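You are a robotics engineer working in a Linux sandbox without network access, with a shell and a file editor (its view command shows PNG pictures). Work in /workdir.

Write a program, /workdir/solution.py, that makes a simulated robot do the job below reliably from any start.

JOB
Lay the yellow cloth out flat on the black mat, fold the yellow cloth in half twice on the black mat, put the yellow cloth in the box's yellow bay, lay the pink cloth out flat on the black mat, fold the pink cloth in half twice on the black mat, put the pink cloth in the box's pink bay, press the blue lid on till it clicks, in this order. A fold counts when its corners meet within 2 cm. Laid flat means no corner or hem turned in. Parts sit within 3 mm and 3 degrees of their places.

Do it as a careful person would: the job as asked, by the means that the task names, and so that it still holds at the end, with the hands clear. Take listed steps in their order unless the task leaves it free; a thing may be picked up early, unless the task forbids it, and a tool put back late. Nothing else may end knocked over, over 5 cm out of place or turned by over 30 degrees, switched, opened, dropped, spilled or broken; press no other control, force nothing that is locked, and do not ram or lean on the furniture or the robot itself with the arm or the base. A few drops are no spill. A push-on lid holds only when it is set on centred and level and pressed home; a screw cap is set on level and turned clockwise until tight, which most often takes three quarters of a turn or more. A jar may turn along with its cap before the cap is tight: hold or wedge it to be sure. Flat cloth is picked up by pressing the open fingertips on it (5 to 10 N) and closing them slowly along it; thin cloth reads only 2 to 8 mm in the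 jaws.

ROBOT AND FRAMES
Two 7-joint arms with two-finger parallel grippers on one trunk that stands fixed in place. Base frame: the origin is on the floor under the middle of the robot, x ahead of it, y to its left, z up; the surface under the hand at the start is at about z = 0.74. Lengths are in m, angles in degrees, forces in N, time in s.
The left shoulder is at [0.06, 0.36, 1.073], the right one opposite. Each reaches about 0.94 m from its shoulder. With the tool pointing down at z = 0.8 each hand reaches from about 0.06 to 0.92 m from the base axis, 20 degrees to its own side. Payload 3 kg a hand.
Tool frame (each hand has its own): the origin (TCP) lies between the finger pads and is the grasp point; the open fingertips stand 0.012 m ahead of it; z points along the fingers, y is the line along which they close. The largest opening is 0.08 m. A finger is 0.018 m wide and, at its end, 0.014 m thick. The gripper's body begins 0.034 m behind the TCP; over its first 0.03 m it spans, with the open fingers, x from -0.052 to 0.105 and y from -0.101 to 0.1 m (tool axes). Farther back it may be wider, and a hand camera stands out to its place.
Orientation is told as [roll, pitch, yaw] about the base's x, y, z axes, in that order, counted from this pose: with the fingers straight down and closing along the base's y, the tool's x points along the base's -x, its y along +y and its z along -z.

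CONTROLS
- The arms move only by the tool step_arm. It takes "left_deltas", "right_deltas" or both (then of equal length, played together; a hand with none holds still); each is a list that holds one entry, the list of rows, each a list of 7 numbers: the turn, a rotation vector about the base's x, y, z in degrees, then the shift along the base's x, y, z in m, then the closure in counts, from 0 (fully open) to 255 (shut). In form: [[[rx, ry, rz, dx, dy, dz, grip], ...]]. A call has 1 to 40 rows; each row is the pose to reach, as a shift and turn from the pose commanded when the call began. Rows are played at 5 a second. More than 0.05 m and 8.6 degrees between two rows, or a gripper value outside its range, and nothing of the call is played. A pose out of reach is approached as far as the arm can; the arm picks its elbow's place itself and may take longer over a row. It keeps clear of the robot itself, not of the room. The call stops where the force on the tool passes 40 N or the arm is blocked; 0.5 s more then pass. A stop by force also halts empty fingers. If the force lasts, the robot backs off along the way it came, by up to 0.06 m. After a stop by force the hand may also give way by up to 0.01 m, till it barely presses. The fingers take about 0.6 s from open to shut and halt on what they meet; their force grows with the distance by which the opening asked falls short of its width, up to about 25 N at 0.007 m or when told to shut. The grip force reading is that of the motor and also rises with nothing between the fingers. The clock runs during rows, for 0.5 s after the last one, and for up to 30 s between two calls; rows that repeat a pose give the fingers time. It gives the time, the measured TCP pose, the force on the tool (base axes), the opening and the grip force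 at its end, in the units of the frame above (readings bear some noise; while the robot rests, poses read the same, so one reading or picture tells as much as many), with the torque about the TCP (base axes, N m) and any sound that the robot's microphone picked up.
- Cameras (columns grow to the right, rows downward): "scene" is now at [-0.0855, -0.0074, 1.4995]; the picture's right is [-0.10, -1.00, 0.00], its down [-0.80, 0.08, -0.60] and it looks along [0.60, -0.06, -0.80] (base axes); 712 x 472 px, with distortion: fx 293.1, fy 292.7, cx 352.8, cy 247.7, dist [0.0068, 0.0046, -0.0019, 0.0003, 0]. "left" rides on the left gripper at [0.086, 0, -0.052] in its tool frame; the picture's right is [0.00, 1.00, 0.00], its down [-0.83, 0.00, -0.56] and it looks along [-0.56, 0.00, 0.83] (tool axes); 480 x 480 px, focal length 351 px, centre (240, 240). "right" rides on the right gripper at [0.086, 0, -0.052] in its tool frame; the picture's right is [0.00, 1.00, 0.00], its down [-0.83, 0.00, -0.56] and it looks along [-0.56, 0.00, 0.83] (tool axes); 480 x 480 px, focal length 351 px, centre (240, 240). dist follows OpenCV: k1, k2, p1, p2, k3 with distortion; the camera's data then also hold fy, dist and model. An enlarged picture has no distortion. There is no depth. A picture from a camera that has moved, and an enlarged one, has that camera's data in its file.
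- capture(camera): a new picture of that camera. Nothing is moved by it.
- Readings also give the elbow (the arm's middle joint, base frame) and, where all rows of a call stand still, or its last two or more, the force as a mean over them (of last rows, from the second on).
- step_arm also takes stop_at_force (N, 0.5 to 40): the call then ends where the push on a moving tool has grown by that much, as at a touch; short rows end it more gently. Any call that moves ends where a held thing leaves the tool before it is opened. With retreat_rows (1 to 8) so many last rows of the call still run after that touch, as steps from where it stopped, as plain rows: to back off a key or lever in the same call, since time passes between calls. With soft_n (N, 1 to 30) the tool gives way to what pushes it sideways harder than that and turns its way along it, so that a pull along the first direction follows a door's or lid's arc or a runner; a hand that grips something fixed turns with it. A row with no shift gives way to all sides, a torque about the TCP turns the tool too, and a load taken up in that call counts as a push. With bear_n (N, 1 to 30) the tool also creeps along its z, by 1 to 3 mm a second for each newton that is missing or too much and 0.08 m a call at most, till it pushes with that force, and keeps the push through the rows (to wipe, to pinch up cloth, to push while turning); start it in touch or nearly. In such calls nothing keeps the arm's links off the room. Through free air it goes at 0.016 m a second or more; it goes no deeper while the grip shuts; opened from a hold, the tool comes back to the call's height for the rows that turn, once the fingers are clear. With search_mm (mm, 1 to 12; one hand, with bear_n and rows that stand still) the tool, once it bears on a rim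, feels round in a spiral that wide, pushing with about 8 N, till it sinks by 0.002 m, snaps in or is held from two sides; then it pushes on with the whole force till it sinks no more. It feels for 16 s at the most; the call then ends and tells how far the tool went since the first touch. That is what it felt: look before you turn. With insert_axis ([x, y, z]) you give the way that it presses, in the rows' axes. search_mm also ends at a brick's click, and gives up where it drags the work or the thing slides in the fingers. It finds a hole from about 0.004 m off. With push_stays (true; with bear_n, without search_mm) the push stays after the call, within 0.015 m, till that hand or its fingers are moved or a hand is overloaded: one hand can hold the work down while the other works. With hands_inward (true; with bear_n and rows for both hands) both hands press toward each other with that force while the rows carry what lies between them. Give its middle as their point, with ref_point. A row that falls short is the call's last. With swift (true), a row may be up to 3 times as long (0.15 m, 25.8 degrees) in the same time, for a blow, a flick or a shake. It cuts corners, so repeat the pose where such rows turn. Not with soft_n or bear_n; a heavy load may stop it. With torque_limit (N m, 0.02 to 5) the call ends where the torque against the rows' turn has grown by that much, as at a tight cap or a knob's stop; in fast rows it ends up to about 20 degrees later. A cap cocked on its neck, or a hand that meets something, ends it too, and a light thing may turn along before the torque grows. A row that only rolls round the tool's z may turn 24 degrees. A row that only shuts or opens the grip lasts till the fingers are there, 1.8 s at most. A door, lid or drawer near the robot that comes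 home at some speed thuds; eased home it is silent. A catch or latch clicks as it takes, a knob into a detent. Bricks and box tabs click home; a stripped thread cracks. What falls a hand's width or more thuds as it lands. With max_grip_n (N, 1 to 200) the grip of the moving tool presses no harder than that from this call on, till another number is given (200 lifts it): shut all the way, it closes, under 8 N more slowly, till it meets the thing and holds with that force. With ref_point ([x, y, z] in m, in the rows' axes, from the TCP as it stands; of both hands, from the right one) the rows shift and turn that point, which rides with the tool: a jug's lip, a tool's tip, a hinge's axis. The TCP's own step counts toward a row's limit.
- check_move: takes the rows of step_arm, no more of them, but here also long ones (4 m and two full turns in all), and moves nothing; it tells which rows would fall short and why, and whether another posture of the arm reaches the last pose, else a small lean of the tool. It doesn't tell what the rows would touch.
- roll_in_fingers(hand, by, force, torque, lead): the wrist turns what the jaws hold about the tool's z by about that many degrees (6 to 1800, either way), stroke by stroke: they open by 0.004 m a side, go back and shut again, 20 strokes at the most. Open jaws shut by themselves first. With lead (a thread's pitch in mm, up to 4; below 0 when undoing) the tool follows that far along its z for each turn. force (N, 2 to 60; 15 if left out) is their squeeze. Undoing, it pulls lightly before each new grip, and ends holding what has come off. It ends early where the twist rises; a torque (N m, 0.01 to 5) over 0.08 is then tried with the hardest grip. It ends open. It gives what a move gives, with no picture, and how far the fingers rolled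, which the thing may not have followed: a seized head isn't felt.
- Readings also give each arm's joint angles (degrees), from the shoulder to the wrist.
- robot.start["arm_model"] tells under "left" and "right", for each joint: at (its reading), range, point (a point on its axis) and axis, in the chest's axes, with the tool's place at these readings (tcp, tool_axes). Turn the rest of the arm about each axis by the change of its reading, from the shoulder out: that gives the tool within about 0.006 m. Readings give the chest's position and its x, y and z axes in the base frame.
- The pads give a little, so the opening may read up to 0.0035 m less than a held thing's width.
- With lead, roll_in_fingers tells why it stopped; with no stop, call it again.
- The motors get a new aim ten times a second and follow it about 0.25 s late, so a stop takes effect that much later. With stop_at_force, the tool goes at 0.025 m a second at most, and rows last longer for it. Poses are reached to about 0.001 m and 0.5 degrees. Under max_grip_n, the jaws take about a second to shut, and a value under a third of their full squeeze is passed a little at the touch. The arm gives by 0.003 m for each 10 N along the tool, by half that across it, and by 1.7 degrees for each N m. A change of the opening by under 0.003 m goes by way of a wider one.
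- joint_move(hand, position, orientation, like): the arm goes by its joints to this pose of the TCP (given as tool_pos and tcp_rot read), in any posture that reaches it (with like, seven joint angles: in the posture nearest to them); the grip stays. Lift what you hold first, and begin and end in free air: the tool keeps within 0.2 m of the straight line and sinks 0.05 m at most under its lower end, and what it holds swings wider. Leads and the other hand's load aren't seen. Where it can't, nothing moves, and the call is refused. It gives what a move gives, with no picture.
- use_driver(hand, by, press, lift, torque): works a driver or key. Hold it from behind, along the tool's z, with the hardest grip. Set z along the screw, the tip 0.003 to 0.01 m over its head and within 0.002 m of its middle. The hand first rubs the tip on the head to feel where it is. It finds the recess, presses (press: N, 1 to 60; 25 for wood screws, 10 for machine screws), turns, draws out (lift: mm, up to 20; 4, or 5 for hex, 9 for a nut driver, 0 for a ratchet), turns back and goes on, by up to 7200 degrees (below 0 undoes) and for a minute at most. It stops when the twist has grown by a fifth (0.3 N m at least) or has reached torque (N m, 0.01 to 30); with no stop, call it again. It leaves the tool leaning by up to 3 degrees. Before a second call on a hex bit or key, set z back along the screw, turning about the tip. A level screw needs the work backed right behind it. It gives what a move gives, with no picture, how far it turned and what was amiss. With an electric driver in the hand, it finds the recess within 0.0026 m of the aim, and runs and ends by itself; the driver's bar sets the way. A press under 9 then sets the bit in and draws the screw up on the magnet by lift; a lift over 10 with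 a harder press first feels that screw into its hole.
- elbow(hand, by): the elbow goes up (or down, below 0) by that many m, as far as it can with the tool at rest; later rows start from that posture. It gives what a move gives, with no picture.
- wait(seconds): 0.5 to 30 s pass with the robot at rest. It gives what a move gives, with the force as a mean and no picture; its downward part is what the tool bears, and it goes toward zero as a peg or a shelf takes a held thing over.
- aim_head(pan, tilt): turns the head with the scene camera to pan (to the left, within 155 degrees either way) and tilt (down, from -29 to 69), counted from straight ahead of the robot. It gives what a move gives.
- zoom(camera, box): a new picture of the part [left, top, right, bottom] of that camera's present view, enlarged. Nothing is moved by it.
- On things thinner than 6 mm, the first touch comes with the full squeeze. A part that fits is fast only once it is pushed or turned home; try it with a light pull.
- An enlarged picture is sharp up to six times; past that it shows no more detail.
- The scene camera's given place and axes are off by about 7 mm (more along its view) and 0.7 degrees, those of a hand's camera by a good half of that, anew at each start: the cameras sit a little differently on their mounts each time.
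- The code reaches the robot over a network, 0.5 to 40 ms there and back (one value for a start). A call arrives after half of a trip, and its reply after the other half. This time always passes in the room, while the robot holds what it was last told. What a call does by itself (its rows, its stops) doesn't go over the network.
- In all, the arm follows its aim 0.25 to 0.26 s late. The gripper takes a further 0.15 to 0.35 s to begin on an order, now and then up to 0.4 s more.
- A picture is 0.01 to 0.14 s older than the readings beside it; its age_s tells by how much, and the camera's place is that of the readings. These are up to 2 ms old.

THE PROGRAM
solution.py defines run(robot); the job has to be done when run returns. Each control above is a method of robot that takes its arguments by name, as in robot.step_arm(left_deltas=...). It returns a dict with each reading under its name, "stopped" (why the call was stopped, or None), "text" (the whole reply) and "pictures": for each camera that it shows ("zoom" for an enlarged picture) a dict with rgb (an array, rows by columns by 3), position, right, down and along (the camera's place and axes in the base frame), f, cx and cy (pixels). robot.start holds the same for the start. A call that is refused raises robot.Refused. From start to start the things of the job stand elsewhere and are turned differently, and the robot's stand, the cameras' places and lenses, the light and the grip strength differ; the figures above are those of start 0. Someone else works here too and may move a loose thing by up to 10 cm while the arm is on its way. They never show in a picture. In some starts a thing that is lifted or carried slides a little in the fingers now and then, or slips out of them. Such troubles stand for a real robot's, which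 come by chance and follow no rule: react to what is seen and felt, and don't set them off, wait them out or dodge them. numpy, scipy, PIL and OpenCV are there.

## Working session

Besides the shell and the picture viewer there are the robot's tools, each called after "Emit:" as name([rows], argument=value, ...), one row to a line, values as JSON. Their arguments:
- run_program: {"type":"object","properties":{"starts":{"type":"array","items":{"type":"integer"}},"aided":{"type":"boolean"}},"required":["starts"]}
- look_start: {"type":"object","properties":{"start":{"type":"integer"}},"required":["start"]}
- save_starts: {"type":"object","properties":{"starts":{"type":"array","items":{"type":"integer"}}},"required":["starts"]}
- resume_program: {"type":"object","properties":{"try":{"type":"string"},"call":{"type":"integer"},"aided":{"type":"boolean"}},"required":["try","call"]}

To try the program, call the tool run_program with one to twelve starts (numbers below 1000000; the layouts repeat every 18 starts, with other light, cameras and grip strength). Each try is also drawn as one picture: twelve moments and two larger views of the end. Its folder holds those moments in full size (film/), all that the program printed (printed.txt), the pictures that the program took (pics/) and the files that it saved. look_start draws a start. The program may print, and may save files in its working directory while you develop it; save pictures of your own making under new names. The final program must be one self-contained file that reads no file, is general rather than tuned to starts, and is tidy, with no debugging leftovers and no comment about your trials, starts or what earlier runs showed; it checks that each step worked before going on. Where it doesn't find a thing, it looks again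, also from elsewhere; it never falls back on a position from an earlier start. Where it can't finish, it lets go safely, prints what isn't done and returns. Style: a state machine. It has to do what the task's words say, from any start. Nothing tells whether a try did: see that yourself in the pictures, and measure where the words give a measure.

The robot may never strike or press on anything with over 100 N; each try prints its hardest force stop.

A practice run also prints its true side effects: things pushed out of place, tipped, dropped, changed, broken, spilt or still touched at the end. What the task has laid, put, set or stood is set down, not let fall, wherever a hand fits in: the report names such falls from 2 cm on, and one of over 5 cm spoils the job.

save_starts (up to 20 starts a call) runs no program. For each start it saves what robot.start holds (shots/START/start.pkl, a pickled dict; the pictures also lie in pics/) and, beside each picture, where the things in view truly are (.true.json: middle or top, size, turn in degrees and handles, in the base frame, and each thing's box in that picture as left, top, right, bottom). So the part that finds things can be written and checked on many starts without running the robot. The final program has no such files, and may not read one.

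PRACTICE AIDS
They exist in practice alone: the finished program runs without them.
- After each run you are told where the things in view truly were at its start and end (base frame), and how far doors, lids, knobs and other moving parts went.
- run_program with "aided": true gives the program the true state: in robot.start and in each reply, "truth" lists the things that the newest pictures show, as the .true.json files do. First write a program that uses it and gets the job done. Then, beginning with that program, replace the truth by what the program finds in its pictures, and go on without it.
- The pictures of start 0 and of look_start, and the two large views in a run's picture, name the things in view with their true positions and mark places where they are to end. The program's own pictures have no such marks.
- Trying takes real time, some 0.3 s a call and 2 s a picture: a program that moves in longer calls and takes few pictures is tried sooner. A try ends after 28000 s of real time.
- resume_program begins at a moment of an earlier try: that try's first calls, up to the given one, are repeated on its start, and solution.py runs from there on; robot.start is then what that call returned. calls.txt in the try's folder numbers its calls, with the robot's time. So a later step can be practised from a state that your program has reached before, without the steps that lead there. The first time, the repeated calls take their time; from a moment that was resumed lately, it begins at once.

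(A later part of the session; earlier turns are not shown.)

```bash
cd /workdir/dev; cat p2_cloth.py p6_judge.py p0_dev.py p9_draw.py
```

```text
# ---------------------------------------------------------------- seeing a cloth

WEAVE_PERIOD = 0.0033
PINCH_GAP = 0.038
STRADDLE_GAP = 0.056


def cloth_mask(view, colour, cell):
    """The cloth in a picture whose pixels are `cell` wide; thin marks of its colour are left out."""
    mask = colour_mask(view.rgb, colour)
    cores = blobs(opened(mask, max(2, round(0.011 / cell))))
    if not cores:
        return None
    chroma = np.ptp(cv2.GaussianBlur(view.rgb, (3, 3), 0), axis=2)
    reach = max(2, round(0.002 / cell))
    rim = cv2.erode(mask.astype(np.uint8), disc(reach)) == 0
    mask &= ~(rim & (chroma < 0.45 * cv2.dilate(chroma, disc(reach))))
    return max(blobs(opened(mask, 1), cores[0].sum() // 2) or cores, key=lambda blob: (blob & cores[0]).sum())


def spot_cloth(view, colour):
    """Roughly where a cloth lies, or None."""
    grid = Grid((0.55, 0.05), 0.6, 0.003)
    found = blobs(opened(colour_mask(view.from_above(grid, TABLE_Z + 0.012), colour), 4), 400)
    return grid.cells(found[0]).mean(0) if found else None


def outline(mask, grid, spacing=0.001):
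    """The mask's outer edge as evenly spaced points, anticlockwise seen from above."""
    edge = max(cv2.findContours(mask.astype(np.uint8), cv2.RETR_EXTERNAL, cv2.CHAIN_APPROX_NONE)[0], key=len)
    points = ndimage.gaussian_filter1d(grid.xy(edge[:, 0]), 1.0, axis=0, mode="wrap")
    if cross(points, np.roll(points, -1, 0)).sum() < 0:
        points = points[::-1]
    points = np.vstack([points, points[:1]])
    length = np.concatenate([[0], np.cumsum(np.linalg.norm(np.diff(points, axis=0), axis=1))])
    at = np.arange(0, length[-1], spacing)
    return np.column_stack([np.interp(at, length, points[:, k]) for k in range(2)])


def inner_angles(points, arm):
    """The angle inside an anticlockwise outline at each point, between chords `arm` points long."""
    ahead, behind = np.roll(points, -arm, 0) - points, np.roll(points, arm, 0) - points
    return np.degrees(np.arctan2(cross(ahead, behind), (ahead * behind).sum(1))) % 360


def fit_line(points):
    """Middle, direction (from first to last point) and scatter of the best line through the points."""
    middle = points.mean(0)
    _, spread, axes = np.linalg.svd(points - middle, full_matrices=False)
    return middle, axes[0] * np.sign(axes[0] @ (points[-1] - points[0])), spread[1] / math.sqrt(len(points))


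def weave_field(grey, core, cell):
    """The threads' direction at every second pixel of a map, as a complex number of four times its heading."""
    mean = cv2.GaussianBlur(grey * core, (0, 0), 3) / (cv2.GaussianBlur(core, (0, 0), 3) + 1e-6)
    fine = np.clip(grey - mean, -0.06, 0.06) * core
    x = np.arange(-16, 17) * cell
    bell = np.exp(-0.5 * (x / 0.003) ** 2)
    total, moment = 1e-12, 0.0
    for angle in np.radians(np.arange(0, 180, 15)):
        down, right = (bell * np.exp(2j * np.pi * x * c / WEAVE_PERIOD) for c in (np.cos(angle), np.sin(angle)))
        rr, ii, ri, ir = (cv2.sepFilter2D(fine, -1, a, b)[::2, ::2] for a, b in (
            (right.real, down.real), (right.imag, down.imag), (right.real, down.imag), (right.imag, down.real)))
        power = cv2.GaussianBlur((rr - ii) ** 2 + (ri + ir) ** 2, (0, 0), 3) ** 2
        total, moment = total + power, moment - power * np.exp(4j * angle)
    return moment / total


class Rim:
    """The cloth's outline in one view. Hems run with the weave and stay bright; folds are shaded."""

    HEIGHT = 0.005

    def __init__(self, view, mask, grid):
        z = MAT_Z + self.HEIGHT
        self.view = view
        self.inside = view.from_above(grid, z, mask) > 127
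        self.grey = np.log(view.from_above(grid, z).astype(np.float32).sum(2) + 10)
        self.depth = cv2.distanceTransform(self.inside.astype(np.uint8), cv2.DIST_L2, 3) * grid.cell
        self.field = weave_field(self.grey, (self.depth > 0.0013).astype(np.float32), grid.cell)
        self.points = outline(self.inside, grid)
        self.sharpness = inner_angles(self.points, 5)
        tangent = np.roll(self.points, -6, 0) - np.roll(self.points, 6, 0)
        self.course = np.arctan2(tangent[:, 1], tangent[:, 0])
        inward = np.column_stack([-np.sin(self.course), np.cos(self.course)])
        at = np.clip(grid.pixels(self.points + 0.005 * inward), 0, grid.size - 1).astype(int) // 2
        self.weave = self.field[at[:, 1], at[:, 0]]
        deep, shallow = (np.mean([grid.read(self.grey, self.points + d * inward) for d in depths], 0)
                         for depths in ((0.006, 0.007, 0.008, 0.009), (0.0013, 0.0018, 0.0023)))
        self.shade = np.clip((ndimage.gaussian_filter1d(deep - shallow, 3, mode="wrap") - 0.02) / 0.08, 0, 1)

    def index_of(self, tip):
        seen = self.view.raised(tip.xy, MAT_Z + tip.height, MAT_Z + self.HEIGHT)
        return int(np.argmin(np.linalg.norm(self.points - seen, axis=1) * 12000 + self.sharpness))

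    def agreement(self, part, course):
        """1 where the weave runs along the course, -1 where it runs on the bias."""
        return float((self.weave[part] * np.exp(-4j * course)).real.mean())

    def corner_signs(self, tip):
        """Angle and bluntness of a tip, and the lesser agreement and greater shade of its two edges."""
        k = self.index_of(tip)
        arms = [(k + sense * np.arange(26)) % len(self.points) for sense in (1, -1)]
        ahead, behind = (heading(fit_line(self.points[arm[2:]])[1]) for arm in arms)
        (first, u, _), (second, v, _) = (fit_line(self.points[arm[3:13]]) for arm in arms)
        bluntness = 0.005
        if abs(cross(u, v)) > 0.2:
            meeting = first + u * cross(second - first, v) / cross(u, v)
            bluntness = min(np.linalg.norm(self.points - meeting, axis=1).min(), bluntness)
        agreement = min(self.agreement(arm[6:], math.radians(c)) for arm, c in zip(arms, (ahead, behind)))
        return (behind - ahead) % 360, bluntness, agreement, max(self.shade[arm[9:]].mean() for arm in arms)

    def edge_signs(self, a, b):
        """Length, agreement with the weave, shade and bulge of the outline from tip a anticlockwise to tip b."""
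        first, last = self.index_of(a), self.index_of(b)
        part = (first + np.arange(max((last - first) % len(self.points), 40))) % len(self.points)
        chord = unit(b.xy - a.xy)
        bulge = np.abs(cross(chord, self.points[part] - self.points[first])).max()
        length = np.linalg.norm(np.diff(self.points[np.append(part[::20], last)], axis=0), axis=1).sum()
        part = part[15:-15]
        return (length, self.agreement(part, math.radians(heading(chord))), self.agreement(part, self.course[part]),
                self.shade[part].mean(), bulge)


class Tip:
    """A point where the cloth's outline juts out: a real corner, or merely the end of a fold."""

    def __init__(self, xy, height):
        self.xy, self.height = xy, height
        self.out = None
        self.belief = 0.0


class Ear:
    """A corner that is turned in: where it belongs, how far short it falls, and the ways its two hems run."""

    def __init__(self, corner, depth, wavier, straighter):
        self.corner, self.depth, self.hems = corner, depth, (wavier, straighter)
        self.out = -unit(wavier + straighter)


class Grip:
    """A place to pinch: the fingertips either press on the cloth or stand on both sides of it."""

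    def __init__(self, xy, yaw=0.0, cost=0.0, pressed=True):
        self.xy, self.yaw, self.cost, self.pressed = xy, yaw, cost, pressed
        self.gap = PINCH_GAP if pressed else STRADDLE_GAP


class Sight:
    """A cloth as two views from different places show it."""

    def __init__(self, views, colour):
        self.views, self.colour = views, colour
        self.masks, seen = [], []
        for view in views:
            mask = cloth_mask(view, colour, (view.eye[2] - MAT_Z) / view.focal[0])
            self.masks.append(mask.astype(np.uint8) * 255)
            seen.append(view.on_plane(np.argwhere(mask)[::50, ::-1], MAT_Z))
        low, high = np.vstack(seen).min(0), np.vstack(seen).max(0)
        self.grid = Grid((low + high) / 2, min(max(high - low) / 2, 0.35) + 0.02, 0.0005)
        self.cover = np.any([self.slice(self.grid, h) for h in (0.001, 0.004, 0.008, 0.012, 0.017, 0.023)], 0)
        self.footprint = self.slice(self.grid, 0.002)
        self.area = self.footprint.sum() * self.grid.cell ** 2
        self.cells = self.grid.cells(self.cover)[::7]
        self.centre = self.cells.mean(0)

    def slice(self, grid, height):
        """Where both views allow cloth at this height over the mat."""
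        first, second = (v.from_above(grid, MAT_Z + height, m) > 127 for v, m in zip(self.views, self.masks))
        return first & second

    def clutter(self):
        """Points on the other coloured things that lie near the cloth."""
        grid = Grid(self.centre, 0.26, 0.004)
        foreign = True
        for view, mask in zip(self.views, self.masks):
            rgb = view.from_above(grid, MAT_Z + 0.005)
            coloured = np.ptp(rgb, axis=2) > np.maximum(0.28 * rgb.max(2), 30)
            foreign = foreign & coloured & (view.from_above(grid, MAT_Z + 0.005, mask) == 0)
        return grid.cells(opened(foreign, 3))

    def locate(self, view, xy):
        """The tip that one view shows at xy, at the height where it best fits the other view."""
        heights = np.arange(0.0, 0.05, 0.0007)
        places = [view.raised(xy, MAT_Z + Rim.HEIGHT, MAT_Z + height) for height in heights]
        misfits = []
        for place, height in zip(places, heights):
            grid = Grid(place, 0.007, 0.0005)
            first, second = (v.from_above(grid, MAT_Z + height, m) for v, m in zip(self.views, self.masks))
            misfits.append(cv2.absdiff(first, second).mean() / 255 + 0.5 * height)
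        best = int(np.argmin(misfits))
        return Tip(places[best], heights[best])

    def rims(self):
        return [Rim(view, mask, self.grid) for view, mask in zip(self.views, self.masks)]

    def tips(self):
        found = []
        for rim in self.rims:
            fine = (rim.sharpness + inner_angles(rim.points, 14)) / 2
            for angles, apart in ((fine, 0.015), (inner_angles(rim.points, 30), 0.03)):
                peaks = (angles == ndimage.minimum_filter1d(angles, 21, mode="wrap")) & (angles < 150)
                found += [(apart, angles[k], rim.view, rim.points[k]) for k in np.flatnonzero(peaks)]
        tips = []
        for apart, _, view, xy in sorted(found, key=lambda f: f[:2]):
            tip = self.locate(view, xy)
            near = self.cells[np.linalg.norm(self.cells - tip.xy, axis=1) < 0.03]
            if len(near) and all(dist(tip.xy, other.xy) > apart for other in tips):
                tip.out = unit(tip.xy - near.mean(0))
                tip.belief = corner_belief(*np.mean([rim.corner_signs(tip) for rim in self.rims], 0))
                tips.append(tip)
        return tips

    def grip_at(self, tip, yaw):
        """The best place near a tip for a hand with this yaw, or None."""
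        along, across = np.meshgrid(*[np.arange(-100, 101) * 0.001] * 2)
        points = tip.xy + along[..., None] * direction(yaw) + across[..., None] * direction(yaw + 90)
        cloth = self.grid.read(self.cover, points).astype(np.float32)
        reach = np.hypot(along, across)

        def under_fingers(gap, grow):
            share = cv2.blur(cloth, (19 + 2 * grow, 15 + 2 * grow))
            return [np.roll(share, sense * round(gap * 500 + 7), 0) for sense in (1, -1)]

        support = np.minimum(*under_fingers(PINCH_GAP, 0))
        pressing = np.where(support > 0.55, reach / 0.03 + 0.4 - 1.2 * np.minimum(support, 0.75), 9.0)
        between = cv2.blur(cloth, (19, round(STRADDLE_GAP * 1000))) * STRADDLE_GAP
        free = (np.maximum(*under_fingers(STRADDLE_GAP, 2)) < 0.01) & (between > 0.009)
        offset = np.linalg.norm(points - tip.xy + 0.02 * tip.out, axis=2)
        straddling = np.where(free, 0.6 + offset / 0.012 + abs(cross(direction(yaw), tip.out)), 9.0)
        costs = np.minimum(pressing, straddling)
        best = np.unravel_index(np.argmin(costs), costs.shape)
        if costs[best] > 1.6:
            return None
        return Grip(points[best], yaw, float(costs[best]), bool(pressing[best] <= straddling[best]))

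    def rectangle(self):
        return Rectangle.around(self.edge)

    def edge(self):
        return outline(self.footprint, self.grid)

    def corners_by(self, yaw):
        """The tips at the outline's corners, anticlockwise from the far left of one who faces `yaw`."""
        return [min(self.tips, key=lambda tip: dist(tip.xy, c)) for c in Rectangle.around(self.edge, yaw).corners()]

    def edge_toward(self, place, course):
        """Where a line from a place on the cloth meets its outline."""
        offsets = self.edge - place
        return self.edge[np.argmin(np.abs(cross(course, offsets)) + (offsets @ course < 0))]

    def side_middles(self, yaw):
        """The middles of the outline's left and right side, for one who faces `yaw`."""
        corners = [tip.xy for tip in self.corners_by(yaw)]
        sides = [((a + b) / 2, -perp(unit(b - a))) for a, b in (corners[:2], corners[2:])]
        return [self.edge_toward(middle - 0.04 * out, out) for middle, out in sides]

    def worst_corner(self):
        """The corner of a nearly square outline that falls shortest of where its two hems would meet."""
        frame, ears = self.rectangle, []
        for signs in itertools.product((1, -1), (1, -1)):
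            inset = frame.size / 2 - frame.local(self.edge) * signs
            hems = [self.edge[(inset[:, k] < 0.035) & (np.abs(inset[:, 1 - k] - 0.11) < 0.06)] for k in range(2)]
            if min(map(len, hems)) > 50:
                (first, u, _), (second, v, _) = sorted(map(fit_line, hems), key=lambda line: -line[2])
                corner = first + u * cross(second - first, v) / cross(u, v)
                ears.append(Ear(corner, nearest(corner[None], self.edge), unit(first - corner), unit(second - corner)))
        return max(ears, key=lambda ear: ear.depth, default=None)

    def flanks(self):
        """The middles of the outline's two long sides, as tips."""
        frame = self.rectangle
        tips = []
        for out in frame.axes[np.argmin(frame.size)] * [[1], [-1]]:
            tips.append(Tip(self.edge_toward(self.centre, out), 0.0))
            tips[-1].out = out
        return tips

    def edges(self):
        """Pairs of tips, anticlockwise, each with how much it looks like a whole hem."""
        for a, b in itertools.permutations(self.tips, 2):
            if 0.11 < dist(a.xy, b.xy) < 0.3:
                signs = np.mean([rim.edge_signs(a, b) for rim in self.rims], 0)
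                yield hem_belief(*signs) * (0.6 + 0.4 * a.belief) * (0.6 + 0.4 * b.belief), a, b


def corner_belief(angle, bluntness, agreement, shade):
    score = 0.5 - max(abs(angle - 90) - 8, 0) / 12 - (bluntness - 0.001) / 0.0007 + 2.5 * agreement - 2.0 * shade
    return 1 / (1 + math.exp(-score))


def hem_belief(length, along_chord, along_rim, shade, bulge):
    return float(np.interp(length, [0.10, 0.15, 0.23, 0.275, 0.32], [0.2, 0.55, 1.0, 1.0, 0.0])
                 * np.interp(0.6 * along_chord + 0.4 * along_rim, [-0.5, 0.0, 0.8], [0.0, 0.3, 1.0])
                 * (1 - 0.5 * shade) * np.interp(bulge, [0.02, 0.07], [1.0, 0.0]))


# ---------------------------------------------------------------- judging a cloth and choosing the next move

def side_lengths(corners):
    return np.linalg.norm(corners - np.roll(corners, 1, 0), axis=1)


def lies_on(mat, sight):
    return mat.outside(sight.edge).max() < -0.002


def is_flat(sight):
    """Whether the cloth shows as a whole square with four real corners."""
    if sight.area < 0.055:
        return False
    tips = sight.corners_by(0)
    corners = np.array([tip.xy for tip in tips])
    sides = side_lengths(corners)
    stray = np.min([np.abs(cross(unit(corners[k] - corners[k - 1]), sight.edge - corners[k])) for k in range(4)], 0)
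    skew = abs(dist(corners[0], corners[2]) - dist(corners[1], corners[3]))
    trace("   flat? stray, sides, skew", stray.max(), sides, skew, np.array([t.belief for t in tips]).round(2))  # DEV
    return (stray.max() < 0.007 and np.ptp(sides) < 0.01 and sides.min() > 0.24 and skew < 0.015
            and min(tip.belief for tip in tips) > 0.3)


def is_strip(sight):
    """Whether the outline is that of a cloth folded once, corner on corner."""
    width, length = sorted(sight.rectangle.size)
    return 0.118 < width < 0.137 and 0.245 < length < 0.27 and sight.area > 0.9 * width * length


def is_packet(sight):
    """Whether the outline is that of a cloth folded twice, corner on corner."""
    size = sight.rectangle.size
    return 0.12 < size.min() and size.max() < 0.14 and sight.area > 0.92 * size.prod()


def choose_slide(table, sight):
    """The slide that promises to smooth the cloth most, or None."""
    options = []
    for belief, a, b in sight.edges():
        plan = belief > 0.4 and dist(a.xy, b.xy) > 0.22 and table.plan_slide(sight, a, b)
        if plan:
            first, last = (np.mean([poses[h][:2] for h in HANDS], 0) for poses in plan)
            shortfall = CLOTH_SIZE - sight.area / dist(a.xy, b.xy)
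            options.append((belief + 8 * dist(first, last) + 10 * shortfall - abs(plan[0]["left"][5] + 90) / 200, plan))
    return max(options, key=lambda option: option[0])[1] if options else None


def turned_corner(sight):
    """The one corner that keeps the cloth from lying flat, or None."""
    ear = sight.worst_corner() if sight.area > 0.061 else None
    return ear if ear and 0.006 < ear.depth < 0.032 else None


def is_roll(sight):
    """Whether the cloth lies pleated or rolled along its weave, with no hem free to take."""
    width, length = sorted(sight.rectangle.size)
    return width < 0.125 and 0.2 < length < 0.3 and all(belief < 0.7 for belief, _, _ in sight.edges())


def choose_spread(table, sight, tried):
    """The two tips most likely to be the ends of one hem, as (pair, way), or None."""
    options = [(belief, a, b) for belief, a, b in sight.edges() if dist(a.xy, b.xy) > 0.125]
    options += [(np.interp(dist(a.xy, b.xy), [0.24, 0.32], [0.15, 0.3]), a, b)
                for a, b in itertools.combinations(sight.tips, 2) if dist(a.xy, b.xy) > 0.24]
    options = [(value * (0.35 if was_tried(a, tried) and was_tried(b, tried) else 1.0), a, b) for value, a, b in options]
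    best, chosen = 0.0, None
    for value, a, b in sorted(options, key=lambda option: -option[0])[:6]:
        plan = value >= max(best, 0.15) and table.plan_spread(sight, a, b)
        if plan and value * (1.1 - 0.07 * plan[0]) > best:
            best, chosen = value * (1.1 - 0.07 * plan[0]), plan[1:]
    return chosen


def choose_drag(table, sight, tips, tried):
    """The tip most likely to be a corner, as (hand, grip, tip), or None."""
    def promise(tip):
        return tip.belief + 2 * dist(tip.xy, sight.centre) - 0.7 * was_tried(tip, tried)

    for tip in sorted(tips, key=promise, reverse=True):
        plan = table.plan_drag(sight, tip)
        if plan:
            return (*plan, tip)
    return None


def was_tried(tip, places):
    return any(dist(tip.xy, place) < 0.055 for place in places)


import pickle, time
_T0 = time.time()
CAP = [1300]; _H = []; _N = [0]; _O = [0]
def _write(name, im):
    cv2.imwrite(name + ".jpg", im[..., ::-1], [cv2.IMWRITE_JPEG_QUALITY, 92])
def trace(kind, *a):
    if kind == "step":
        arms, opt = a; l = arms.reply
        print("   . t=%.1f r%.0f" % (l["time_s"], time.time() - _T0), *["%s %s %s F%s w%.4f g%.0f e%s" % (h[0].upper(), np.round(l[h + "_tool_pos"], 3).tolist(), np.round(l[h + "_tcp_rot"]).astype(int).tolist(), np.round(l[h + "_contact_force"]).astype(int).tolist(), l[h + "_grip_width"], l[h + "_grip_force"], np.round(l[h + "_elbow"], 2).tolist()) for h in ("left", "right")], opt or "", ("STOP:" + l["stopped"][:150]) if l["stopped"] else "", *[s[:200] for s in l["text"].split("\n") if s and not s.startswith(("time_s", "left_", "right_", "chest", "head", "left joints", "right joints", "stopped in", "force stops", "stops so"))], flush=True)
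    elif kind == "STATE":
        print(kind, *a, flush=True)
        if a[-1] > CAP[0]: raise SystemExit("sim time cap")
    elif kind == "calib":
        x, r, n = a
        print("calib mat", np.round(x[:4], 4), "rms %.2f" % np.sqrt(np.mean(np.minimum(r[:-18] ** 2, 4))), n, np.round(x[4:] * 1000, 1).tolist())
    elif kind == "state":
        w = a[0]; t = w.table
        print("RESTORE", repr(dict(error={k: v.round(5).tolist() for k, v in w.eyes.error.items()}, mat=[*t.mat.centre.round(4).tolist(), round(t.mat.yaw, 2)], box=[*t.box.centre.round(4).tolist(), round(t.box.yaw, 2)])))
    elif kind == "look":
        s = a[0]; r = s.rectangle
        print("   area %.4f %s yaw %.0f fill %.3f at %s" % (s.area, r.size.round(4), r.yaw, s.area / r.size.prod(), r.centre.round(3)))
    elif kind == "shape":
        name, s = a
        if name in ("strip", "notch"):
            r = Rectangle.around(s.edge, -40)
            u, v = np.meshgrid(np.arange(-0.15, 0.15, 0.0003), np.arange(0.085, -0.085, -0.0003))
            _write("%02d_%s" % (_N[0], name), s.views[0].sample(r.at(np.stack([u, v], -1)), MAT_Z + 0.003))
        else:
            _write("%02d_%s" % (_N[0], name), s.views[0 if name == "packet" else 1].from_above(Grid(s.centre, 0.1, 0.0003), MAT_Z + 0.006))
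    elif kind == "hem":
        im = a[0].copy(); k = np.arange(0, len(im), 6)
        im[k, a[1][k]] = (0, 255, 0); im[k, a[2][k]] = (0, 0, 255)
        im = cv2.resize(im.transpose(1, 0, 2), None, fx=2.5, fy=1, interpolation=cv2.INTER_NEAREST)
        cv2.putText(im, "%.3f" % a[3], (5, 200), 0, 0.6, (255, 255, 255), 1); _O[0] += 1; _H.append(im)
        if "DEVDIR" not in globals(): _write("%02d_hem%02d" % (_N[0], _O[0]), im)
    elif kind == "corner":
        w, mid, c = a; out = unit(c - mid)
        h = "left" if mid[1] > w.table.mat.centre[1] - 0.1 else "right"
        v = w.pictures_from({h: vantage(h, np.array([*(c + out * 0.10), 0.97]), [*c, 0.748])})[0]
        z = w.eyes.zoom_on(v, with_height(Rectangle(c, 0, (0.09, 0.09)).corners(), 0.748))
        g = Grid(c - out * 0.012, 0.04, 0.00016); im = z.from_above(g, 0.748).copy()
        cv2.line(im, (10, 485), (10 + 125, 485), (0, 255, 0), 3)
        _write("%02d_corner" % _N[0], im)
    elif kind == "inbay":
        w, v, bay = a; z = w.eyes.zoom_on(v, with_height(bay.corners(0.012), FLOOR_Z)); trace("save", "inbay", dict(whole=v, fine=z, bay=bay))
        im = z.from_above(Grid(bay.centre, 0.1, 0.0003), FLOOR_Z + 0.006).copy(); cv2.line(im, (10, 650), (77, 650), (0, 255, 0), 3); _write("%02d_bay" % _N[0], im)
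    elif kind == "save":
        _N[0] += 1
        name = "%02d_%s" % (_N[0], a[0])
        def plain(o):
            if isinstance(o, View):
                d = dict(o.__dict__); d["rgb"] = cv2.imencode(".png", o.rgb)[1]; return ("View", d)
            if isinstance(o, Rectangle): return ("Rect", dict(o.__dict__))
            if isinstance(o, (list, tuple)): return [plain(i) for i in o]
            if isinstance(o, dict): return {k: plain(v) for k, v in o.items()}
            return o
        pickle.dump(plain(a[1]), open(name + ".pkl", "wb")); print("saved", name, "real %.0f" % (time.time() - _T0))
    elif kind == "own":
        _O[0] += 1; cv2.imwrite("%02d_own%02d%s.jpg" % (_N[0], _O[0], a[1][0]), a[0].eyes.zoom(a[1], [130, 200, 350, 420]).rgb[..., ::-1])
    elif kind == "hang":
        if a[0].arms.aim["left"][1] - a[0].arms.aim["right"][1] < 0.14: [_write("%02d_hang%s" % (_N[0], h[0]), a[0].eyes.zoom(h, [60, 30, 420, 390]).rgb) for h in HANDS]
    elif kind == "img":
        print("  ", a[0], _N[0]); _write("%02d_%s" % (_N[0], a[0]), a[1])
    else:
        print(kind, *[np.round(i, 4).tolist() if isinstance(i, (np.ndarray, float)) else i for i in a], flush=True)


def draw_sight(sight, marks=(), centre=None, half=0.2, cell=0.0008, edges=(), gap=None):
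    grid = Grid(sight.centre if centre is None else centre, half, cell)
    v = sight.views[1]
    im = v.from_above(grid, MAT_Z + 0.005).copy()
    at = lambda t, d=0.0: grid.pixels(v.raised(t.xy + t.out * d, MAT_Z + t.height, MAT_Z + 0.005))
    for i, t in enumerate(sight.tips):
        p, q = at(t), at(t, 0.02)
        col = (0, 255, 0) if t.belief > 0.5 else (0, 200, 255)
        cv2.line(im, tuple((p + (q - p) * 0.15).astype(int)), tuple((p + (q - p) * 0.5).astype(int)), col, 1)
        cv2.putText(im, "%d" % min(99, t.belief * 100), tuple((q + [-9, 5]).astype(int)), 0, 0.5, col, 1, cv2.LINE_AA)
    for k, (val, a, b) in enumerate(sorted(edges, key=lambda e: -e[0])[:2]):
        col = [(0, 0, 255), (255, 255, 255)][k]
        cv2.line(im, tuple(at(a).astype(int)), tuple(at(b).astype(int)), col, 1, cv2.LINE_AA)
        cv2.putText(im, "%d" % (val * 100), tuple(((at(a) + at(b)) / 2).astype(int)), 0, 0.7, col, 2, cv2.LINE_AA)
    for m in marks:
        for k in (1, -1):
            q = Rectangle(m.xy + k * direction(m.yaw + 90) * ((m.gap if gap is None else gap) / 2 + 0.007), m.yaw, (0.018, 0.014))
            cv2.polylines(im, [grid.pixels(q.corners()).astype(np.int32)], True, (255, 0, 0) if m.pressed else (255, 0, 255), 1, cv2.LINE_AA)
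    cv2.putText(im, "%d" % (sight.area * 1e4), (5, grid.size - 8), 0, 0.8, (0, 255, 255), 2, cv2.LINE_AA)
    return im
```

```bash
cd /workdir/dev; cat p4_plan.py; cat xt.py xh.py xk.py; cat log.sh show.sh last.sh kk.sh
```

```text
# ---------------------------------------------------------------- where the hands can go

PINCH_Z = MAT_Z + TIP
FULL_STRETCH = 0.712
OWN_SIDE = 0.22
TRAIL = 0.26
SLIDE_LEAN = 15
TRAILER = 0.08
STOW_HEIGHTS = ((-0.22, 0.015), (-0.17, 0.035), (-0.12, 0.07), (-0.06, 0.07), (-0.015, 0.06), (0.022, 0.045), (0.04, 0.028))
BODY = np.array([[x, y, -0.045] for x in (-0.05, 0.0, 0.032) for y in np.linspace(-0.098, 0.098, 15)]
                + [[x, y, -0.045] for x in np.linspace(0.04, 0.105, 5) for y in (-0.018, 0.018)])


def leaned(p, toward, degrees):
    """The pose with its fingers tipped toward a level direction, about the tool point."""
    lean = Rotation.from_rotvec(np.array([toward[1], -toward[0], 0.0]) * degrees, degrees=True)
    angles = (lean * Rotation.from_euler("xyz", p[3:], degrees=True)).as_euler("xyz", degrees=True)
    return np.array([*p[:3], angles[0], angles[1], wrap(angles[2], about=p[5])])


def trailing(xy, yaw, forward, lean):
    """A pose on the mat whose fingers trail behind the hand, so that they slide forward without digging in."""
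    return leaned(pose(xy, PINCH_Z + 0.014 * math.sin(math.radians(lean)), yaw), -forward, lean)


def above(p, height):
    return p + [0, 0, height, 0, 0, 0]


def drawn_back(p, distance):
    """The pose, moved back along its fingers."""
    return np.array([*placed(p, [0, 0, -distance]), *p[3:]])


def within_reach(hand, p):
    """The pose, tipped outward as far as the arm needs to get there."""
    outward = unit(p[:2] - SHOULDER[hand][:2])
    for degrees in range(0, 40, 3):
        tipped = leaned(p, outward, degrees)
        if stretch_of_arm(hand, tipped) < FULL_STRETCH - 0.015:
            break
    return tipped


def can_reach(hand, p):
    turn = SIDE[hand] * (p[5] - heading(p[:2] - SHOULDER[hand][:2]))
    return -195 < turn < 105 and 0.24 < stretch_of_arm(hand, p) < FULL_STRETCH


def vantage(hand, eye, target, yaw=0.0):
    """The pose that aims the hand's camera at a target from `eye`, or from as near to there as the arm gets."""
    back = np.append(unit(SHOULDER[hand][:2] - eye[:2]), 0.0)
    for distance in np.arange(0, 0.3, 0.01):
        p = aimed(eye + back * distance, target, yaw)
        if stretch_of_arm(hand, p) < FULL_STRETCH - 0.015:
            break
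    return p


def placed(p, points):
    """Points given in the tool's frame, in the base frame."""
    return p[:3] + np.asarray(points) @ tool_axes(p).T


def nearest(a, b):
    return float(np.linalg.norm(a[:, None] - b[None], axis=2).min())


def hands_clear(poses):
    """Whether the two grippers, wrists and forearms stay apart at these poses."""
    def forearm(hand):
        wrist = placed(poses[hand], [0, 0, -0.2])[:2]
        return wrist + np.linspace(0, 0.3, 12)[:, None] * unit(SHOULDER[hand][:2] - wrist)

    return (nearest(*(placed(poses[h], BODY)[:, :2] for h in HANDS)) > 0.014
            and nearest(*map(forearm, HANDS)) > 0.15)


def stages_clear(stages, count=6):
    """Whether both hands can pass from each stage (a pose for each hand) to the next."""
    return all(hands_clear({h: a[h] + (b[h] - a[h]) * share for h in HANDS})
               for a, b in zip(stages, stages[1:]) for share in np.linspace(0, 1, count + 1)[1:])


def ways_of(stages):
    return {h: [stage[h] for stage in stages] for h in stages[0]}


def parked(hand):
    return pose((0.45, SIDE[hand] * 0.48), 1.08)


def route(now, goals):
    """Stages that take the hands to their goals without their meeting."""
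    def spaced(poses, gap):
        line = unit(poses["left"][:2] - poses["right"][:2])
        return {h: within_reach(h, pose(p[:2] + SIDE[h] * gap * unit(line + [0, 1]), max(p[2], 0.9), p[5]))
                for h, p in poses.items()}

    for stages in ([], [spaced(goals, 0.06)], [spaced(now, 0.06)], [spaced(now, 0.07), spaced(goals, 0.07)]):
        if stages_clear([now, *stages, goals], 10):
            return [*stages, goals]
    return [spaced(now, 0.14), spaced(goals, 0.14), goals]


class Pair:
    """Both hands holding a cloth between them; each is turned by its own angle from facing the other."""

    def __init__(self, grips):
        line = grips["left"].xy - grips["right"].xy
        self.grips = grips
        self.centre = (grips["left"].xy + grips["right"].xy) / 2
        self.yaw = wrap(heading(line) - 90)
        self.span = float(np.linalg.norm(line))
        self.turns = {h: 0.0 for h in HANDS}

    def at(self, centre, yaw, height):
        """The hands' poses with their middle at `centre` and their fingertips so high over the mat."""
        poses = {}
        for h in HANDS:
            out = SIDE[h] * direction(yaw + 90)
            p = pose(centre + out * self.span / 2, PINCH_Z + height, yaw - SIDE[h] * 90 + self.turns[h])
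            poses[h] = within_reach(h, p) if height > 0 else p
        return poses

    def pinches(self):
        return self.at(self.centre, self.yaw, 0.0)

    def swing(self, centre, yaw, heights):
        """Stages that carry the cloth from where it was pinched to a new place and heading."""
        count = max(2, math.ceil(abs(yaw - self.yaw) / 20))
        return [self.at(self.centre + (centre - self.centre) * k, self.yaw + (yaw - self.yaw) * k,
                        np.interp(k, [0, 0.5], heights)) for k in np.linspace(0, 1, count + 1)]


class Table:
    """What stands on the table, and the moves that it leaves room for."""

    def __init__(self, mat, box):
        self.mat, self.box = mat, box
        self.clutter = np.zeros((0, 2))

    def has_room(self, hand, p, gap):
        """Whether the hand reaches this low pose and keeps off the box and other things."""
        half = gap / 2 + 0.028
        fingers = placed(p, [[x, y, 0] for x in (-0.012, 0.012) for y in np.linspace(-half, half, 5)])[:, :2]
        body = placed(p, BODY + [0, 0, 0.011])
        low = body[body[:, 2] < RIM_Z + 0.005, :2]
        return (can_reach(hand, p) and self.box.outside(np.vstack([fingers, low])).min() > 0.008
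                and (not len(self.clutter) or nearest(fingers, self.clutter) > 0.004))

    def suits(self, poses):
        """Whether both hands, shut, have room at these low poses."""
        return hands_clear(poses) and all(self.has_room(h, poses[h], 0.0) for h in HANDS)

    def plan_trail(self, hand, yaw, out):
        """Where one hand, which holds a tip that points `out`, trails the cloth across the mat: (cost, hang, laid)."""
        options = []
        for course, shift in itertools.product((50, 230, 130, 310), (0.0, 0.025, 0.05)):
            way = direction(course)
            middle = self.mat.centre + shift * unit(SHOULDER[hand][:2] - self.mat.centre)
            last_yaw = wrap(yaw + course - heading(out), about=-SIDE[hand] * 45)
            laid = pose(middle + 0.135 * way, PINCH_Z + 0.006, last_yaw)
            hang = within_reach(hand, pose(middle - 0.225 * way, 1.09, last_yaw))
            if (self.has_room(hand, laid, OPEN / 2) and can_reach(hand, hang)
                    and all(SIDE[hand] * p[1] > -OWN_SIDE for p in (hang, laid))):
                options.append((shift * 5 + 0.3 * (course % 180 > 90) + abs(last_yaw - yaw) / 600, hang, laid))
        return min(options, key=lambda option: option[0], default=None)

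    def plan_drag(self, sight, tip):
        """The hand and the grip with which to lift the cloth by a tip."""
        options = []
        for hand, swerve, flip in itertools.product(HANDS, (0, -25, 25, -50, 50), (0, 180)):
            yaw = wrap(heading(tip.out) + flip + swerve, about=-SIDE[hand] * 45)
            grip = SIDE[hand] * tip.xy[1] > -OWN_SIDE and sight.grip_at(tip, yaw)
            if grip and self.has_room(hand, pose(grip.xy, PINCH_Z, yaw), grip.gap):
                trail = self.plan_trail(hand, yaw, tip.out)
                if trail:
                    options.append((grip.cost + trail[0] + abs(yaw) / 600, hand, grip))
        return min(options, key=lambda option: option[0])[1:] if options else None

    def landing_for(self, pair, way):
        """Where the pair ends when it trails the cloth along the mat, toward (-1) or away from (1) the robot."""
        left = max(pair.span - 0.24, 0.0) / 2
        for lead in np.arange(0.12 if pair.span < 0.25 else 0.05, 0.03, -0.015):
            end = self.mat.at([way * lead, left])
            if all(self.has_room(h, p, PINCH_GAP) for h, p in
                   pair.at(end + way * direction(self.mat.yaw) * 0.012, self.mat.yaw, 0.0).items()):
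                return end
        return None

    def plan_slide(self, sight, a, b):
        """Both hands press on the corners a and b and draw the cloth along: (first poses, last poses), or None."""
        along = unit(b.xy - a.xy)
        forward = -perp(along)
        spots = [a.xy + 0.015 * along - 0.02 * forward, b.xy - 0.015 * along - 0.02 * forward]
        course = wrap(self.mat.yaw, 90, heading(forward))
        middle = (spots[0] + spots[1]) / 2
        ahead, aside = direction(course), direction(course + 90)
        room = CLOTH_SIZE / 2 - 0.008 - (middle - self.mat.centre) @ ahead
        lengths = np.arange(np.clip(room, 0.03, 0.1), 0.015, -0.01)
        for lean, length in sorted(itertools.product((SLIDE_LEAN, 8, 0), lengths), key=lambda c: -c[0] - 400 * c[1]):
            drift = np.clip((self.mat.centre - middle) @ aside, -length / 3, length / 3)
            turn = np.clip(course - heading(forward), -length * 200, length * 200)
            reach = direction(heading(along) + turn) * (dist(*spots) / 2 + 0.003)
            ends = [middle + ahead * length + aside * drift + sense * reach for sense in (-1, 1)]
            for order in ((0, 1), (1, 0)):
                yaw = wrap(heading(spots[order[0]] - spots[order[1]]) - 90)
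                first, last = ({h: trailing(places[k], yaw + turned - SIDE[h] * 90, forward, lean)
                                for h, k in zip(HANDS, order)} for places, turned in ((spots, 0), (ends, turn)))
                if abs(yaw) < 100 and self.suits(first) and self.suits(last):
                    return first, last
        return None

    def plan_stroke(self, ear, along, inward):
        """One hand holds a hem down while the other strokes it out over the ear: (first poses, last poses), or None."""
        pin = ear.corner + 0.225 * along + 0.015 * inward
        start, end = (ear.corner + a * along + b * inward for a, b in ((0.05, 0.015), (-0.004, 0.009)))
        for lean, (stroker, holder) in itertools.product((SLIDE_LEAN, 8, 0), (HANDS, HANDS[::-1])):
            yaw = wrap(heading(-SIDE[stroker] * along) - 90)
            first, last = ({stroker: trailing(place, yaw - SIDE[stroker] * 90, -along, lean),
                            holder: pose(pin, PINCH_Z, yaw - SIDE[holder] * 90)} for place in (start, end))
            if abs(yaw) < 100 and self.suits(first) and self.suits(last):
                return first, last
        return None

    def plan_parting(self, place, axis, shift, gap):
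        """The hand and pose with which the shut fingers press on a place and part along an axis, or None."""
        options = []
        for hand, flip in itertools.product(HANDS, (90, -90)):
            p = pose(place, PINCH_Z + 0.002, wrap(heading(axis) + flip, about=-SIDE[hand] * 45))
            if SIDE[hand] * place[1] > -OWN_SIDE and self.has_room(hand, p + [*shift, 0, 0, 0, 0], gap):
                options.append((dist(place, SHOULDER[hand][:2]) + abs(p[5]) / 300, hand, p))
        return min(options, key=lambda option: option[0])[1:] if options else None

    def plan_spread(self, sight, a, b):
        """Both hands lift the cloth by two tips and lay it down stretched: (cost, pair, way)."""
        best = None
        for tips in (dict(zip(HANDS, (a, b))), dict(zip(HANDS, (b, a)))):
            yaw = wrap(heading(tips["left"].xy - tips["right"].xy) - 90)
            if abs(yaw) > 100:
                continue
            way = 1.0 if direction(yaw) @ (a.xy - sight.centre) > 0 else -1.0
            choices = {h: [] for h in HANDS}
            for h, turn in itertools.product(HANDS, (0, -20, 20, -40, 40, -65, 65, -90, 90)):
                grip_yaw = yaw - SIDE[h] * 90 + turn
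                grip = sight.grip_at(tips[h], grip_yaw)
                if grip and self.has_room(h, pose(grip.xy, PINCH_Z, grip_yaw), grip.gap):
                    choices[h].append((grip.cost + math.sqrt(abs(turn) / 120), grip))
            for left, right in sorted(itertools.product(*choices.values()), key=lambda c: c[0][0] + c[1][0]):
                cost = left[0] + right[0] + abs(yaw) / 100
                if best and cost >= best[0]:
                    break
                pair = Pair({"left": left[1], "right": right[1]})
                pair.turns = {h: pair.grips[h].yaw - pair.yaw + SIDE[h] * 90 for h in HANDS}
                end = self.landing_for(pair, way) if hands_clear(pair.pinches()) else None
                if end is not None:
                    hang = end - TRAIL * way * direction(self.mat.yaw)
                    stages = pair.swing(hang, self.mat.yaw, (0.1, 0.27))
                    if stages_clear(stages, 1) and all(can_reach(h, s[h]) for s in stages for h in HANDS):
                        best = (cost, pair, way)
        return best

    def plan_stow(self, held, out, colour):
        """Poses that tow a packet, held by its side that faces `out`, squarely over the box's wall into its bay."""
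        bay, course = bay_of(self.box, colour), -self.box.axes[1]
        course = course * np.sign(course @ (bay.centre - self.mat.centre))
        tail, facing, poses = held[:2] - TRAILER * out, heading(out), []
        while not poses or along < STOW_HEIGHTS[-1][0]:
            target = bay.centre + course * ((tail - bay.centre) @ course + 0.045)
            swerve = wrap(heading(target - tail) - facing)
            facing += np.clip(swerve, -8, 8)
            tail = tail + direction(facing) * np.interp(abs(swerve), [8, 30], [0.015, 0.003])
            place = tail + TRAILER * direction(facing)
            along = (place - bay.centre) @ course
            place = place - course * max(along - STOW_HEIGHTS[-1][0], 0.0)
            poses.append(pose(place, FLOOR_Z + TIP + np.interp(along, *zip(*STOW_HEIGHTS)), held[5] + facing - heading(out)))
        return poses + [poses[-1] + [*(0.003 * course), -0.016, 0, 0, 0]]

S1 = {'error': {'scene': [0.00363, -0.00203, -0.00473, 0.00492, -0.01028, -0.00313], 'left': [0.00041, 0.00279, 0.00433, -0.00357, -0.00256, 0.0067], 'right': [-0.00196, 0.0035, -0.00182, -0.00126, 0.0037, -0.00985]}, 'mat': [0.544, 0.0705, 0.31], 'box': [0.555, -0.205, 0.0]}
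S0 = {'error': {'scene': [-0.0063, -0.00619, -0.00329, 0.01815, 0.00926, 0.01978], 'left': [-0.00043, -0.00214, 0.00124, -0.00494, -0.00038, -0.00154], 'right': [-0.0039, -0.0004, 0.00313, -0.00106, 0.00121, 0.0051]}, 'mat': [0.4454, 0.0194, -0.48], 'box': [0.455, -0.254, -0.49]}
S4 = {'error': {'scene': [0.00132, -0.00994, -0.00424, -0.0001, -0.00843, -0.00048], 'left': [0.00081, 0.00146, -6e-05, -0.00612, 0.00415, -0.00239], 'right': [-0.00317, -0.0028, 0.00219, 0.00191, 0.00336, 0.0007]}, 'mat': [0.6454, 0.069, 0.14], 'box': [0.655, -0.2058, 0.13]}
_W = [0]
def resume(robot, state, cloths):
    job = Job(robot); w = job.worker
    w.eyes.error = {k: np.array(v) for k, v in state["error"].items()}
    w.table = Table(Rectangle(state["mat"][:2], state["mat"][2], (MAT_SIZE, MAT_SIZE)), Rectangle(state["box"][:2], state["box"][2], BOX_SIZE))
    job.cloths = list(cloths)
    return job, w
def own(w, h, n=""):
    _W[0] += 1; _write("%02d_w%02d%s" % (_N[0], _W[0], n), w.eyes.capture(h).rgb)
def near_view(w, target, z=0.76, half=0.1):
    if not hasattr(w, "scene"): w.scene = w.eyes.capture("scene")
    _W[0] += 1; _write("%02d_w%02d" % (_N[0], _W[0]), w.eyes.zoom_on(w.scene, with_height(Rectangle(target, 0, (2 * half, 2 * half)).corners(), z)).rgb)
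def side_view(w, c, az, h="left", elev=25, d=0.2, half=0.075, z=0.748):
    eye = np.array([*(c + direction(az) * d * math.cos(math.radians(elev))), z + d * math.sin(math.radians(elev))])
    w.pictures_from({h: aimed(eye, [*c, z], wrap(az + 180, 360, -SIDE[h] * 45))})
    v = w.eyes.capture(h); v = w.eyes.zoom_on(v, with_height(np.array([c + perp(direction(az)) * half, c - perp(direction(az)) * half]), z))
    _W[0] += 1; _write("%02d_w%02d" % (_N[0], _W[0]), v.rgb[::-1, ::-1][120:360])
def tips_pic(w, n=""):
    _W[0] += 1; _write("%02d_w%02d%s" % (_N[0], _W[0], n), w.eyes.zoom("left", [150, 270, 330, 450]).rgb[:330])
def land(w, job, lean=22, back=0.10, tilt=0, views=True):
    arms = w.arms
    pair = Pair({h: Grip(arms.aim[h][:2]) for h in HANDS}, lean=lean)
    half = CLOTH_SIZE / 2; yaw = SECOND_FOLD_YAW; forward = direction(yaw); centre = w.table.mat.centre + [0.01, 0.0]
    w.carry([pair.at(pair.centre, pair.yaw, half + 0.015)], step=0.03); own(w, "left"); print("hang", [arms.width(h) for h in HANDS])
    start = centre - forward * (half / 2 + back)
    w.carry(pair.swing(start, yaw, (half + 0.015,) * 2)[1:], rest=3)
    w.carry([{h: leaned(p, -forward, tilt) for h, p in pair.at(centre + forward * (half / 2 - a), yaw, z).items()} for a, z in ((0.055, 0.03), (0.02, 0.018), (0.006, 0.008))], step=0.025)
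    own(w, "left")
    arms.set_gap({h: 0.03 for h in HANDS}); own(w, "left")
    arms.move({h: [arms.shifted(h, *(forward * 0.012), 0.012), arms.shifted(h, *(forward * 0.02), 0.08)] for h in HANDS})
    s = job.look(); trace("shape", "packet", s); print("call", w.arms.reply["time_s"])
    r = Rectangle.around(s.edge, SECOND_FOLD_YAW)
    if views: side_view(w, r.at([0, 0.06]), 45)
S22 = {'error': {'scene': [0.00276, -0.00661, 0.00235, 0.00537, -0.01363, -0.00023], 'left': [-0.00129, -0.00264, -0.00228, 0.00718, 0.00467, 0.0002], 'right': [0.00151, 0.00296, 0.00188, -0.00629, 0.0021, 0.00442]}, 'mat': [0.6464, 0.0703, -0.04], 'box': [0.6562, -0.2044, -0.02]}
S18 = {'error': {'scene': [0.00395, -0.00605, 0.00611, 0.0057, 0.00589, 0.00324], 'left': [0.00132, -0.00105, -0.00889, -0.00033, -0.00198, 0.00732], 'right': [-0.00033, 0.00215, 0.00392, -0.00254, 0.00328, 0.00505]}, 'mat': [0.4444, 0.0204, -0.15], 'box': [0.4543, -0.2541, -0.18]}
S100 = {'error': {'scene': [0.00047, -0.00228, -0.00097, 0.00447, 0.00764, -0.00136], 'left': [-0.00049, -0.00211, 0.01299, -0.00092, -0.00225, 0.0004], 'right': [-0.0047, 0.00361, -0.00776, 0.00452, 0.00239, -0.00613]}, 'mat': [0.5947, 0.0697, 0.07], 'box': [0.6045, -0.2048, 0.03]}
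S101 = {'error': {'scene': [0.0002, -0.00164, 0.00727, 0.00143, 0.00077, -0.0129], 'left': [-0.00316, -0.00136, -0.00377, -0.00201, -0.00161, -0.00409], 'right': [0.00194, 0.00242, 0.00194, -0.00533, 0.0012, -0.00518]}, 'mat': [0.6443, 0.12, -0.03], 'box': [0.654, -0.1545, -0.09]}
def variant():
    k = int(open("/workdir/dev/variant.txt").read()); open("/workdir/dev/variant.txt", "w").write(str(k + 1)); print("VARIANT", k); return k
def wide_pic(w):
    _O[0] += 1; cv2.imwrite("%02d_own%02d.jpg" % (_N[0], _O[0]), w.eyes.zoom("left", [90, 170, 390, 470]).rgb[60:400, :, ::-1])
def see_hem(w, colour, hem, inward):
    yaw = wrap(heading(inward), about=-90)
    whole = w.pictures_from({"left": aimed([*(hem - inward * 0.04), MAT_Z + 0.17], [*hem, MAT_Z], yaw)})[0]
    close = w.eyes.zoom_on(whole, with_height(Rectangle(hem, yaw, (0.06, 0.09)).corners(), MAT_Z))
    upper, square, bared = bared_hem(close, colour, hem, inward); print("bared %.4f" % bared, round(wrap(heading(square) - yaw), 1))
    return upper, square, bared
def hem_pose(upper, square, back, lean):
    return leaned(pose(upper - square * back, PINCH_Z + 0.008 * math.sin(math.radians(lean)), wrap(heading(square), about=-90)), square, lean)
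def hem_trial(w, p, gap, push, strokes, grip=200, undo=True):
    arms = w.arms; h = "left"
    arms.set_gap({h: gap}, max_grip_n=200)
    if arms.aim[h][2] > 0.83: w.go_to({h: above(p, 0.075)})
    w.set_fingertips({h: rolled(p, strokes[0][0])}, push)
    roll = strokes[0][0]
    for r, g in strokes:
        if r != roll:
            arms.play({h: [rolled(arms.aim[h], r - roll)] * 3}, bear_n=push); roll = r
        lv = lever(w, h)
        for _ in range(3):
            if arms.play({h: [arms.aim[h]]}, {h: [g]}, bear_n=push, max_grip_n=grip): break
        print("  stroke", r, g, "lever %.3f" % lv, "w", arms.width(h), arms.force(h).round()); wide_pic(w)
    arms.move({h: arms.shifted(h, dz=0.015)}, rest=2); print("  lifted", arms.width(h)); wide_pic(w)
    if undo:
        arms.move({h: above(p, 0.005)}); w.touch_down([h])
        for _ in range(3):
            if arms.play({h: [arms.aim[h]]}, {h: [gap]}, bear_n=5, max_grip_n=200): break
        arms.move({h: drawn_back(arms.aim[h], 0.03)}); wide_pic(w)
def strip_frame(job):
    sight = job.look(); hem, spine = sight.side_middles(FIRST_FOLD_YAW - 90); inward = unit(spine - hem)
    return hem - BEND_ALLOWANCE * perp(inward), inward
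def ear_pic(job, c0, n=""):
    s = job.look(); c, depth = s.missing_corner(); print("EAR", n, c.round(3), round(depth, 4), is_flat(s))
    c0 = min(s.rectangle.corners(), key=lambda q: dist(q, c0)); out = unit(c0 - s.centre); _W[0] += 1
    _write("%02d_w%02d%s" % (_N[0], _W[0], n), s.views[1].from_above(Grid(c0 - out * 0.06, 0.07, 0.0004), MAT_Z + 0.003))
    return s, c, depth, unit(c - s.centre)
def rub(w, h, a, b, push=4, lean=0, turn=0):
    go = unit(b - a); yaw = wrap(heading(go) + turn, 180, -SIDE[h] * 45)
    w.slide(*({h: trailing(p, yaw, go, lean)} for p in (a, b)), push=push)
def lever(w, h):
    y = tool_axes(w.arms.aim[h])[:2, 1]
    return -float(np.array(w.arms.reply[h + "_moment"])[:2] @ perp(y)) / max(w.arms.force(h)[2], 1)
def watch(w, centre, az=50, d=0.26, elev=28):
    eye = np.array([*(centre + direction(az) * d * math.cos(math.radians(elev))), MAT_Z + d * math.sin(math.radians(elev))])
    return aimed(eye, [*centre, MAT_Z + 0.02], wrap(az + 180, 360, -45))
def snap(w, n="", x=(0, 480), y=(170, 350)):
    _W[0] += 1; _write("%02d_w%02d%s" % (_N[0], _W[0], n), w.eyes.capture("left").rgb[::-1, ::-1][y[0]:y[1], x[0]:x[1]])
def scoop2(w, point, out, yaw, reach, lean, push=6, clear=0.007, h="right"):
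    arms, gap = w.arms, reach + clear
    p = leaned(pose(point + out * (clear - gap / 2), PINCH_Z + 0.002, yaw), -out, lean)
    w.set_jaws({h: gap}); w.go_to({h: above(p, 0.07)}); w.set_fingertips({h: p}, push)
    start = arms.aim[h]; print("lever %.0f z %.4f" % (1000 * lever(w, h), start[2]), arms.force(h).round(), end=" ")
    for _ in range(3):
        gaps = [g for g in np.linspace(gap, 0, 7)[1:] if g < arms.width(h) - 0.002] or [0.0]
        rows = [start + [*(-out * (gap - g) / 2), 0, 0, 0, 0] for g in gaps]
        if arms.play({h: rows}, {h: gaps}, bear_n=push, max_grip_n=2 * CLOTH_GRIP_N): break
    arms.play({h: [arms.aim[h]] * 2}); print("scooped", arms.width(h))
def knot_pic(job, c0, n=""):
    s = job.look(); e = s.worst_corner()
    c = min(s.rectangle.corners(), key=lambda q: dist(q, c0)); out = unit(c - s.centre); c = max(s.edge, key=lambda p: p @ out) - 0.01 * out
    _W[0] += 1; im = np.hstack([v.from_above(Grid(c, 0.03, 0.00025), MAT_Z + 0.004) for v in s.views])
    _write("%02d_k%02d%s" % (_N[0], _W[0], n), im)
    print("@ KNOT", n, e.corner.round(3), round(e.depth, 4), "area %.4f" % s.area); return s, e
def plough(w, e, d, push, lean, start=0.04, turn=0, pin=0.16, end=-0.004, side=0.0, h="right"):
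    """stroke in direction d over the flap tip"""
    o = "left" if h == "right" else "right"
    tip = e.corner - 0.016 * e.out + side * perp(d)
    a, b = tip - d * start, tip + d * 0.025
    yaw = wrap(heading(d) + turn, 180, 45 if h == "right" else -45)
    pinp = tip - d * 0.2 - e.out * 0.01
    first, last = ({h: trailing(p, yaw, d, lean), o: pose(pinp, PINCH_Z, wrap(heading(d), 180, -45 if h == "right" else 45))} for p in (a, b))
    print("suits", w.table.suits(first), w.table.suits(last))
    w.slide(first, last, push=push)
#!/bin/bash
grep -v '^   \. \|^saved\|RESTORE\|^ *\.$\|^ *$\|^spot\|^calib\|^outline\|^span\|^lifted\|^widths+\|^lies_at' $1/printed.txt | sed -E 's/STATE flatten [0-9]+ t/F/; s/STATE //; s/ +area 0\.0([0-9]{3}) \[([0-9. ]+)\] yaw.*fill ([0-9.]+) at.*/a\1/; s/flat\? stray, sides, skew/f?/; s/widths/w/; s/0\.00?//g' | cut -c1-${2:-70} | tr '\n' ';' | tr -s ' ' | cut -c1-${3:-5000}; echo
grep 'STOP\|out of reach' $1/printed.txt | grep -v 'as much as\|has grown\|passed its limit at [1-6] N\|passed its limit at 1.5' | sed 's/the readings are.*//; s/approached as far as the arm can//; s/g[0-9]* //g; s/stopped in//; s/the force on the tool passed its limit//' | cut -c1-230 | head -${4:-6}
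#!/bin/bash
# show.sh cols h [dir] [exclude regex]
d=${3:-$(ls -d ../runs/* | tail -1)}; echo $d; ./log.sh $d; python3 mont.py $1 $2 $(ls -tr $d/*.jpg | grep -v "${4:-_hem}"); date
#!/bin/bash
# last.sh n cols h
rm -f m.png; F=""; for d in $(ls -d ../runs/* | tail -$1); do ./log.sh $d; grep '^ *area' $d/printed.txt | tail -1; F="$F $(ls -tr $d/*.jpg)"; done; python3 mont.py $2 $3 $F; date
#!/bin/bash
rm -f m.png; F=""; for d in $(ls -d ../runs/* | tail -${1:-1}); do grep '^@\|suits\|MISH\|Error\|STOP' $d/printed.txt | sed -E 's/e\[[^]]*\]//g' | cut -c1-220; F="$F $(ls -tr $d/*.jpg)"; done; python3 mont.py ${2:-4} ${3:-240} $F; date
```

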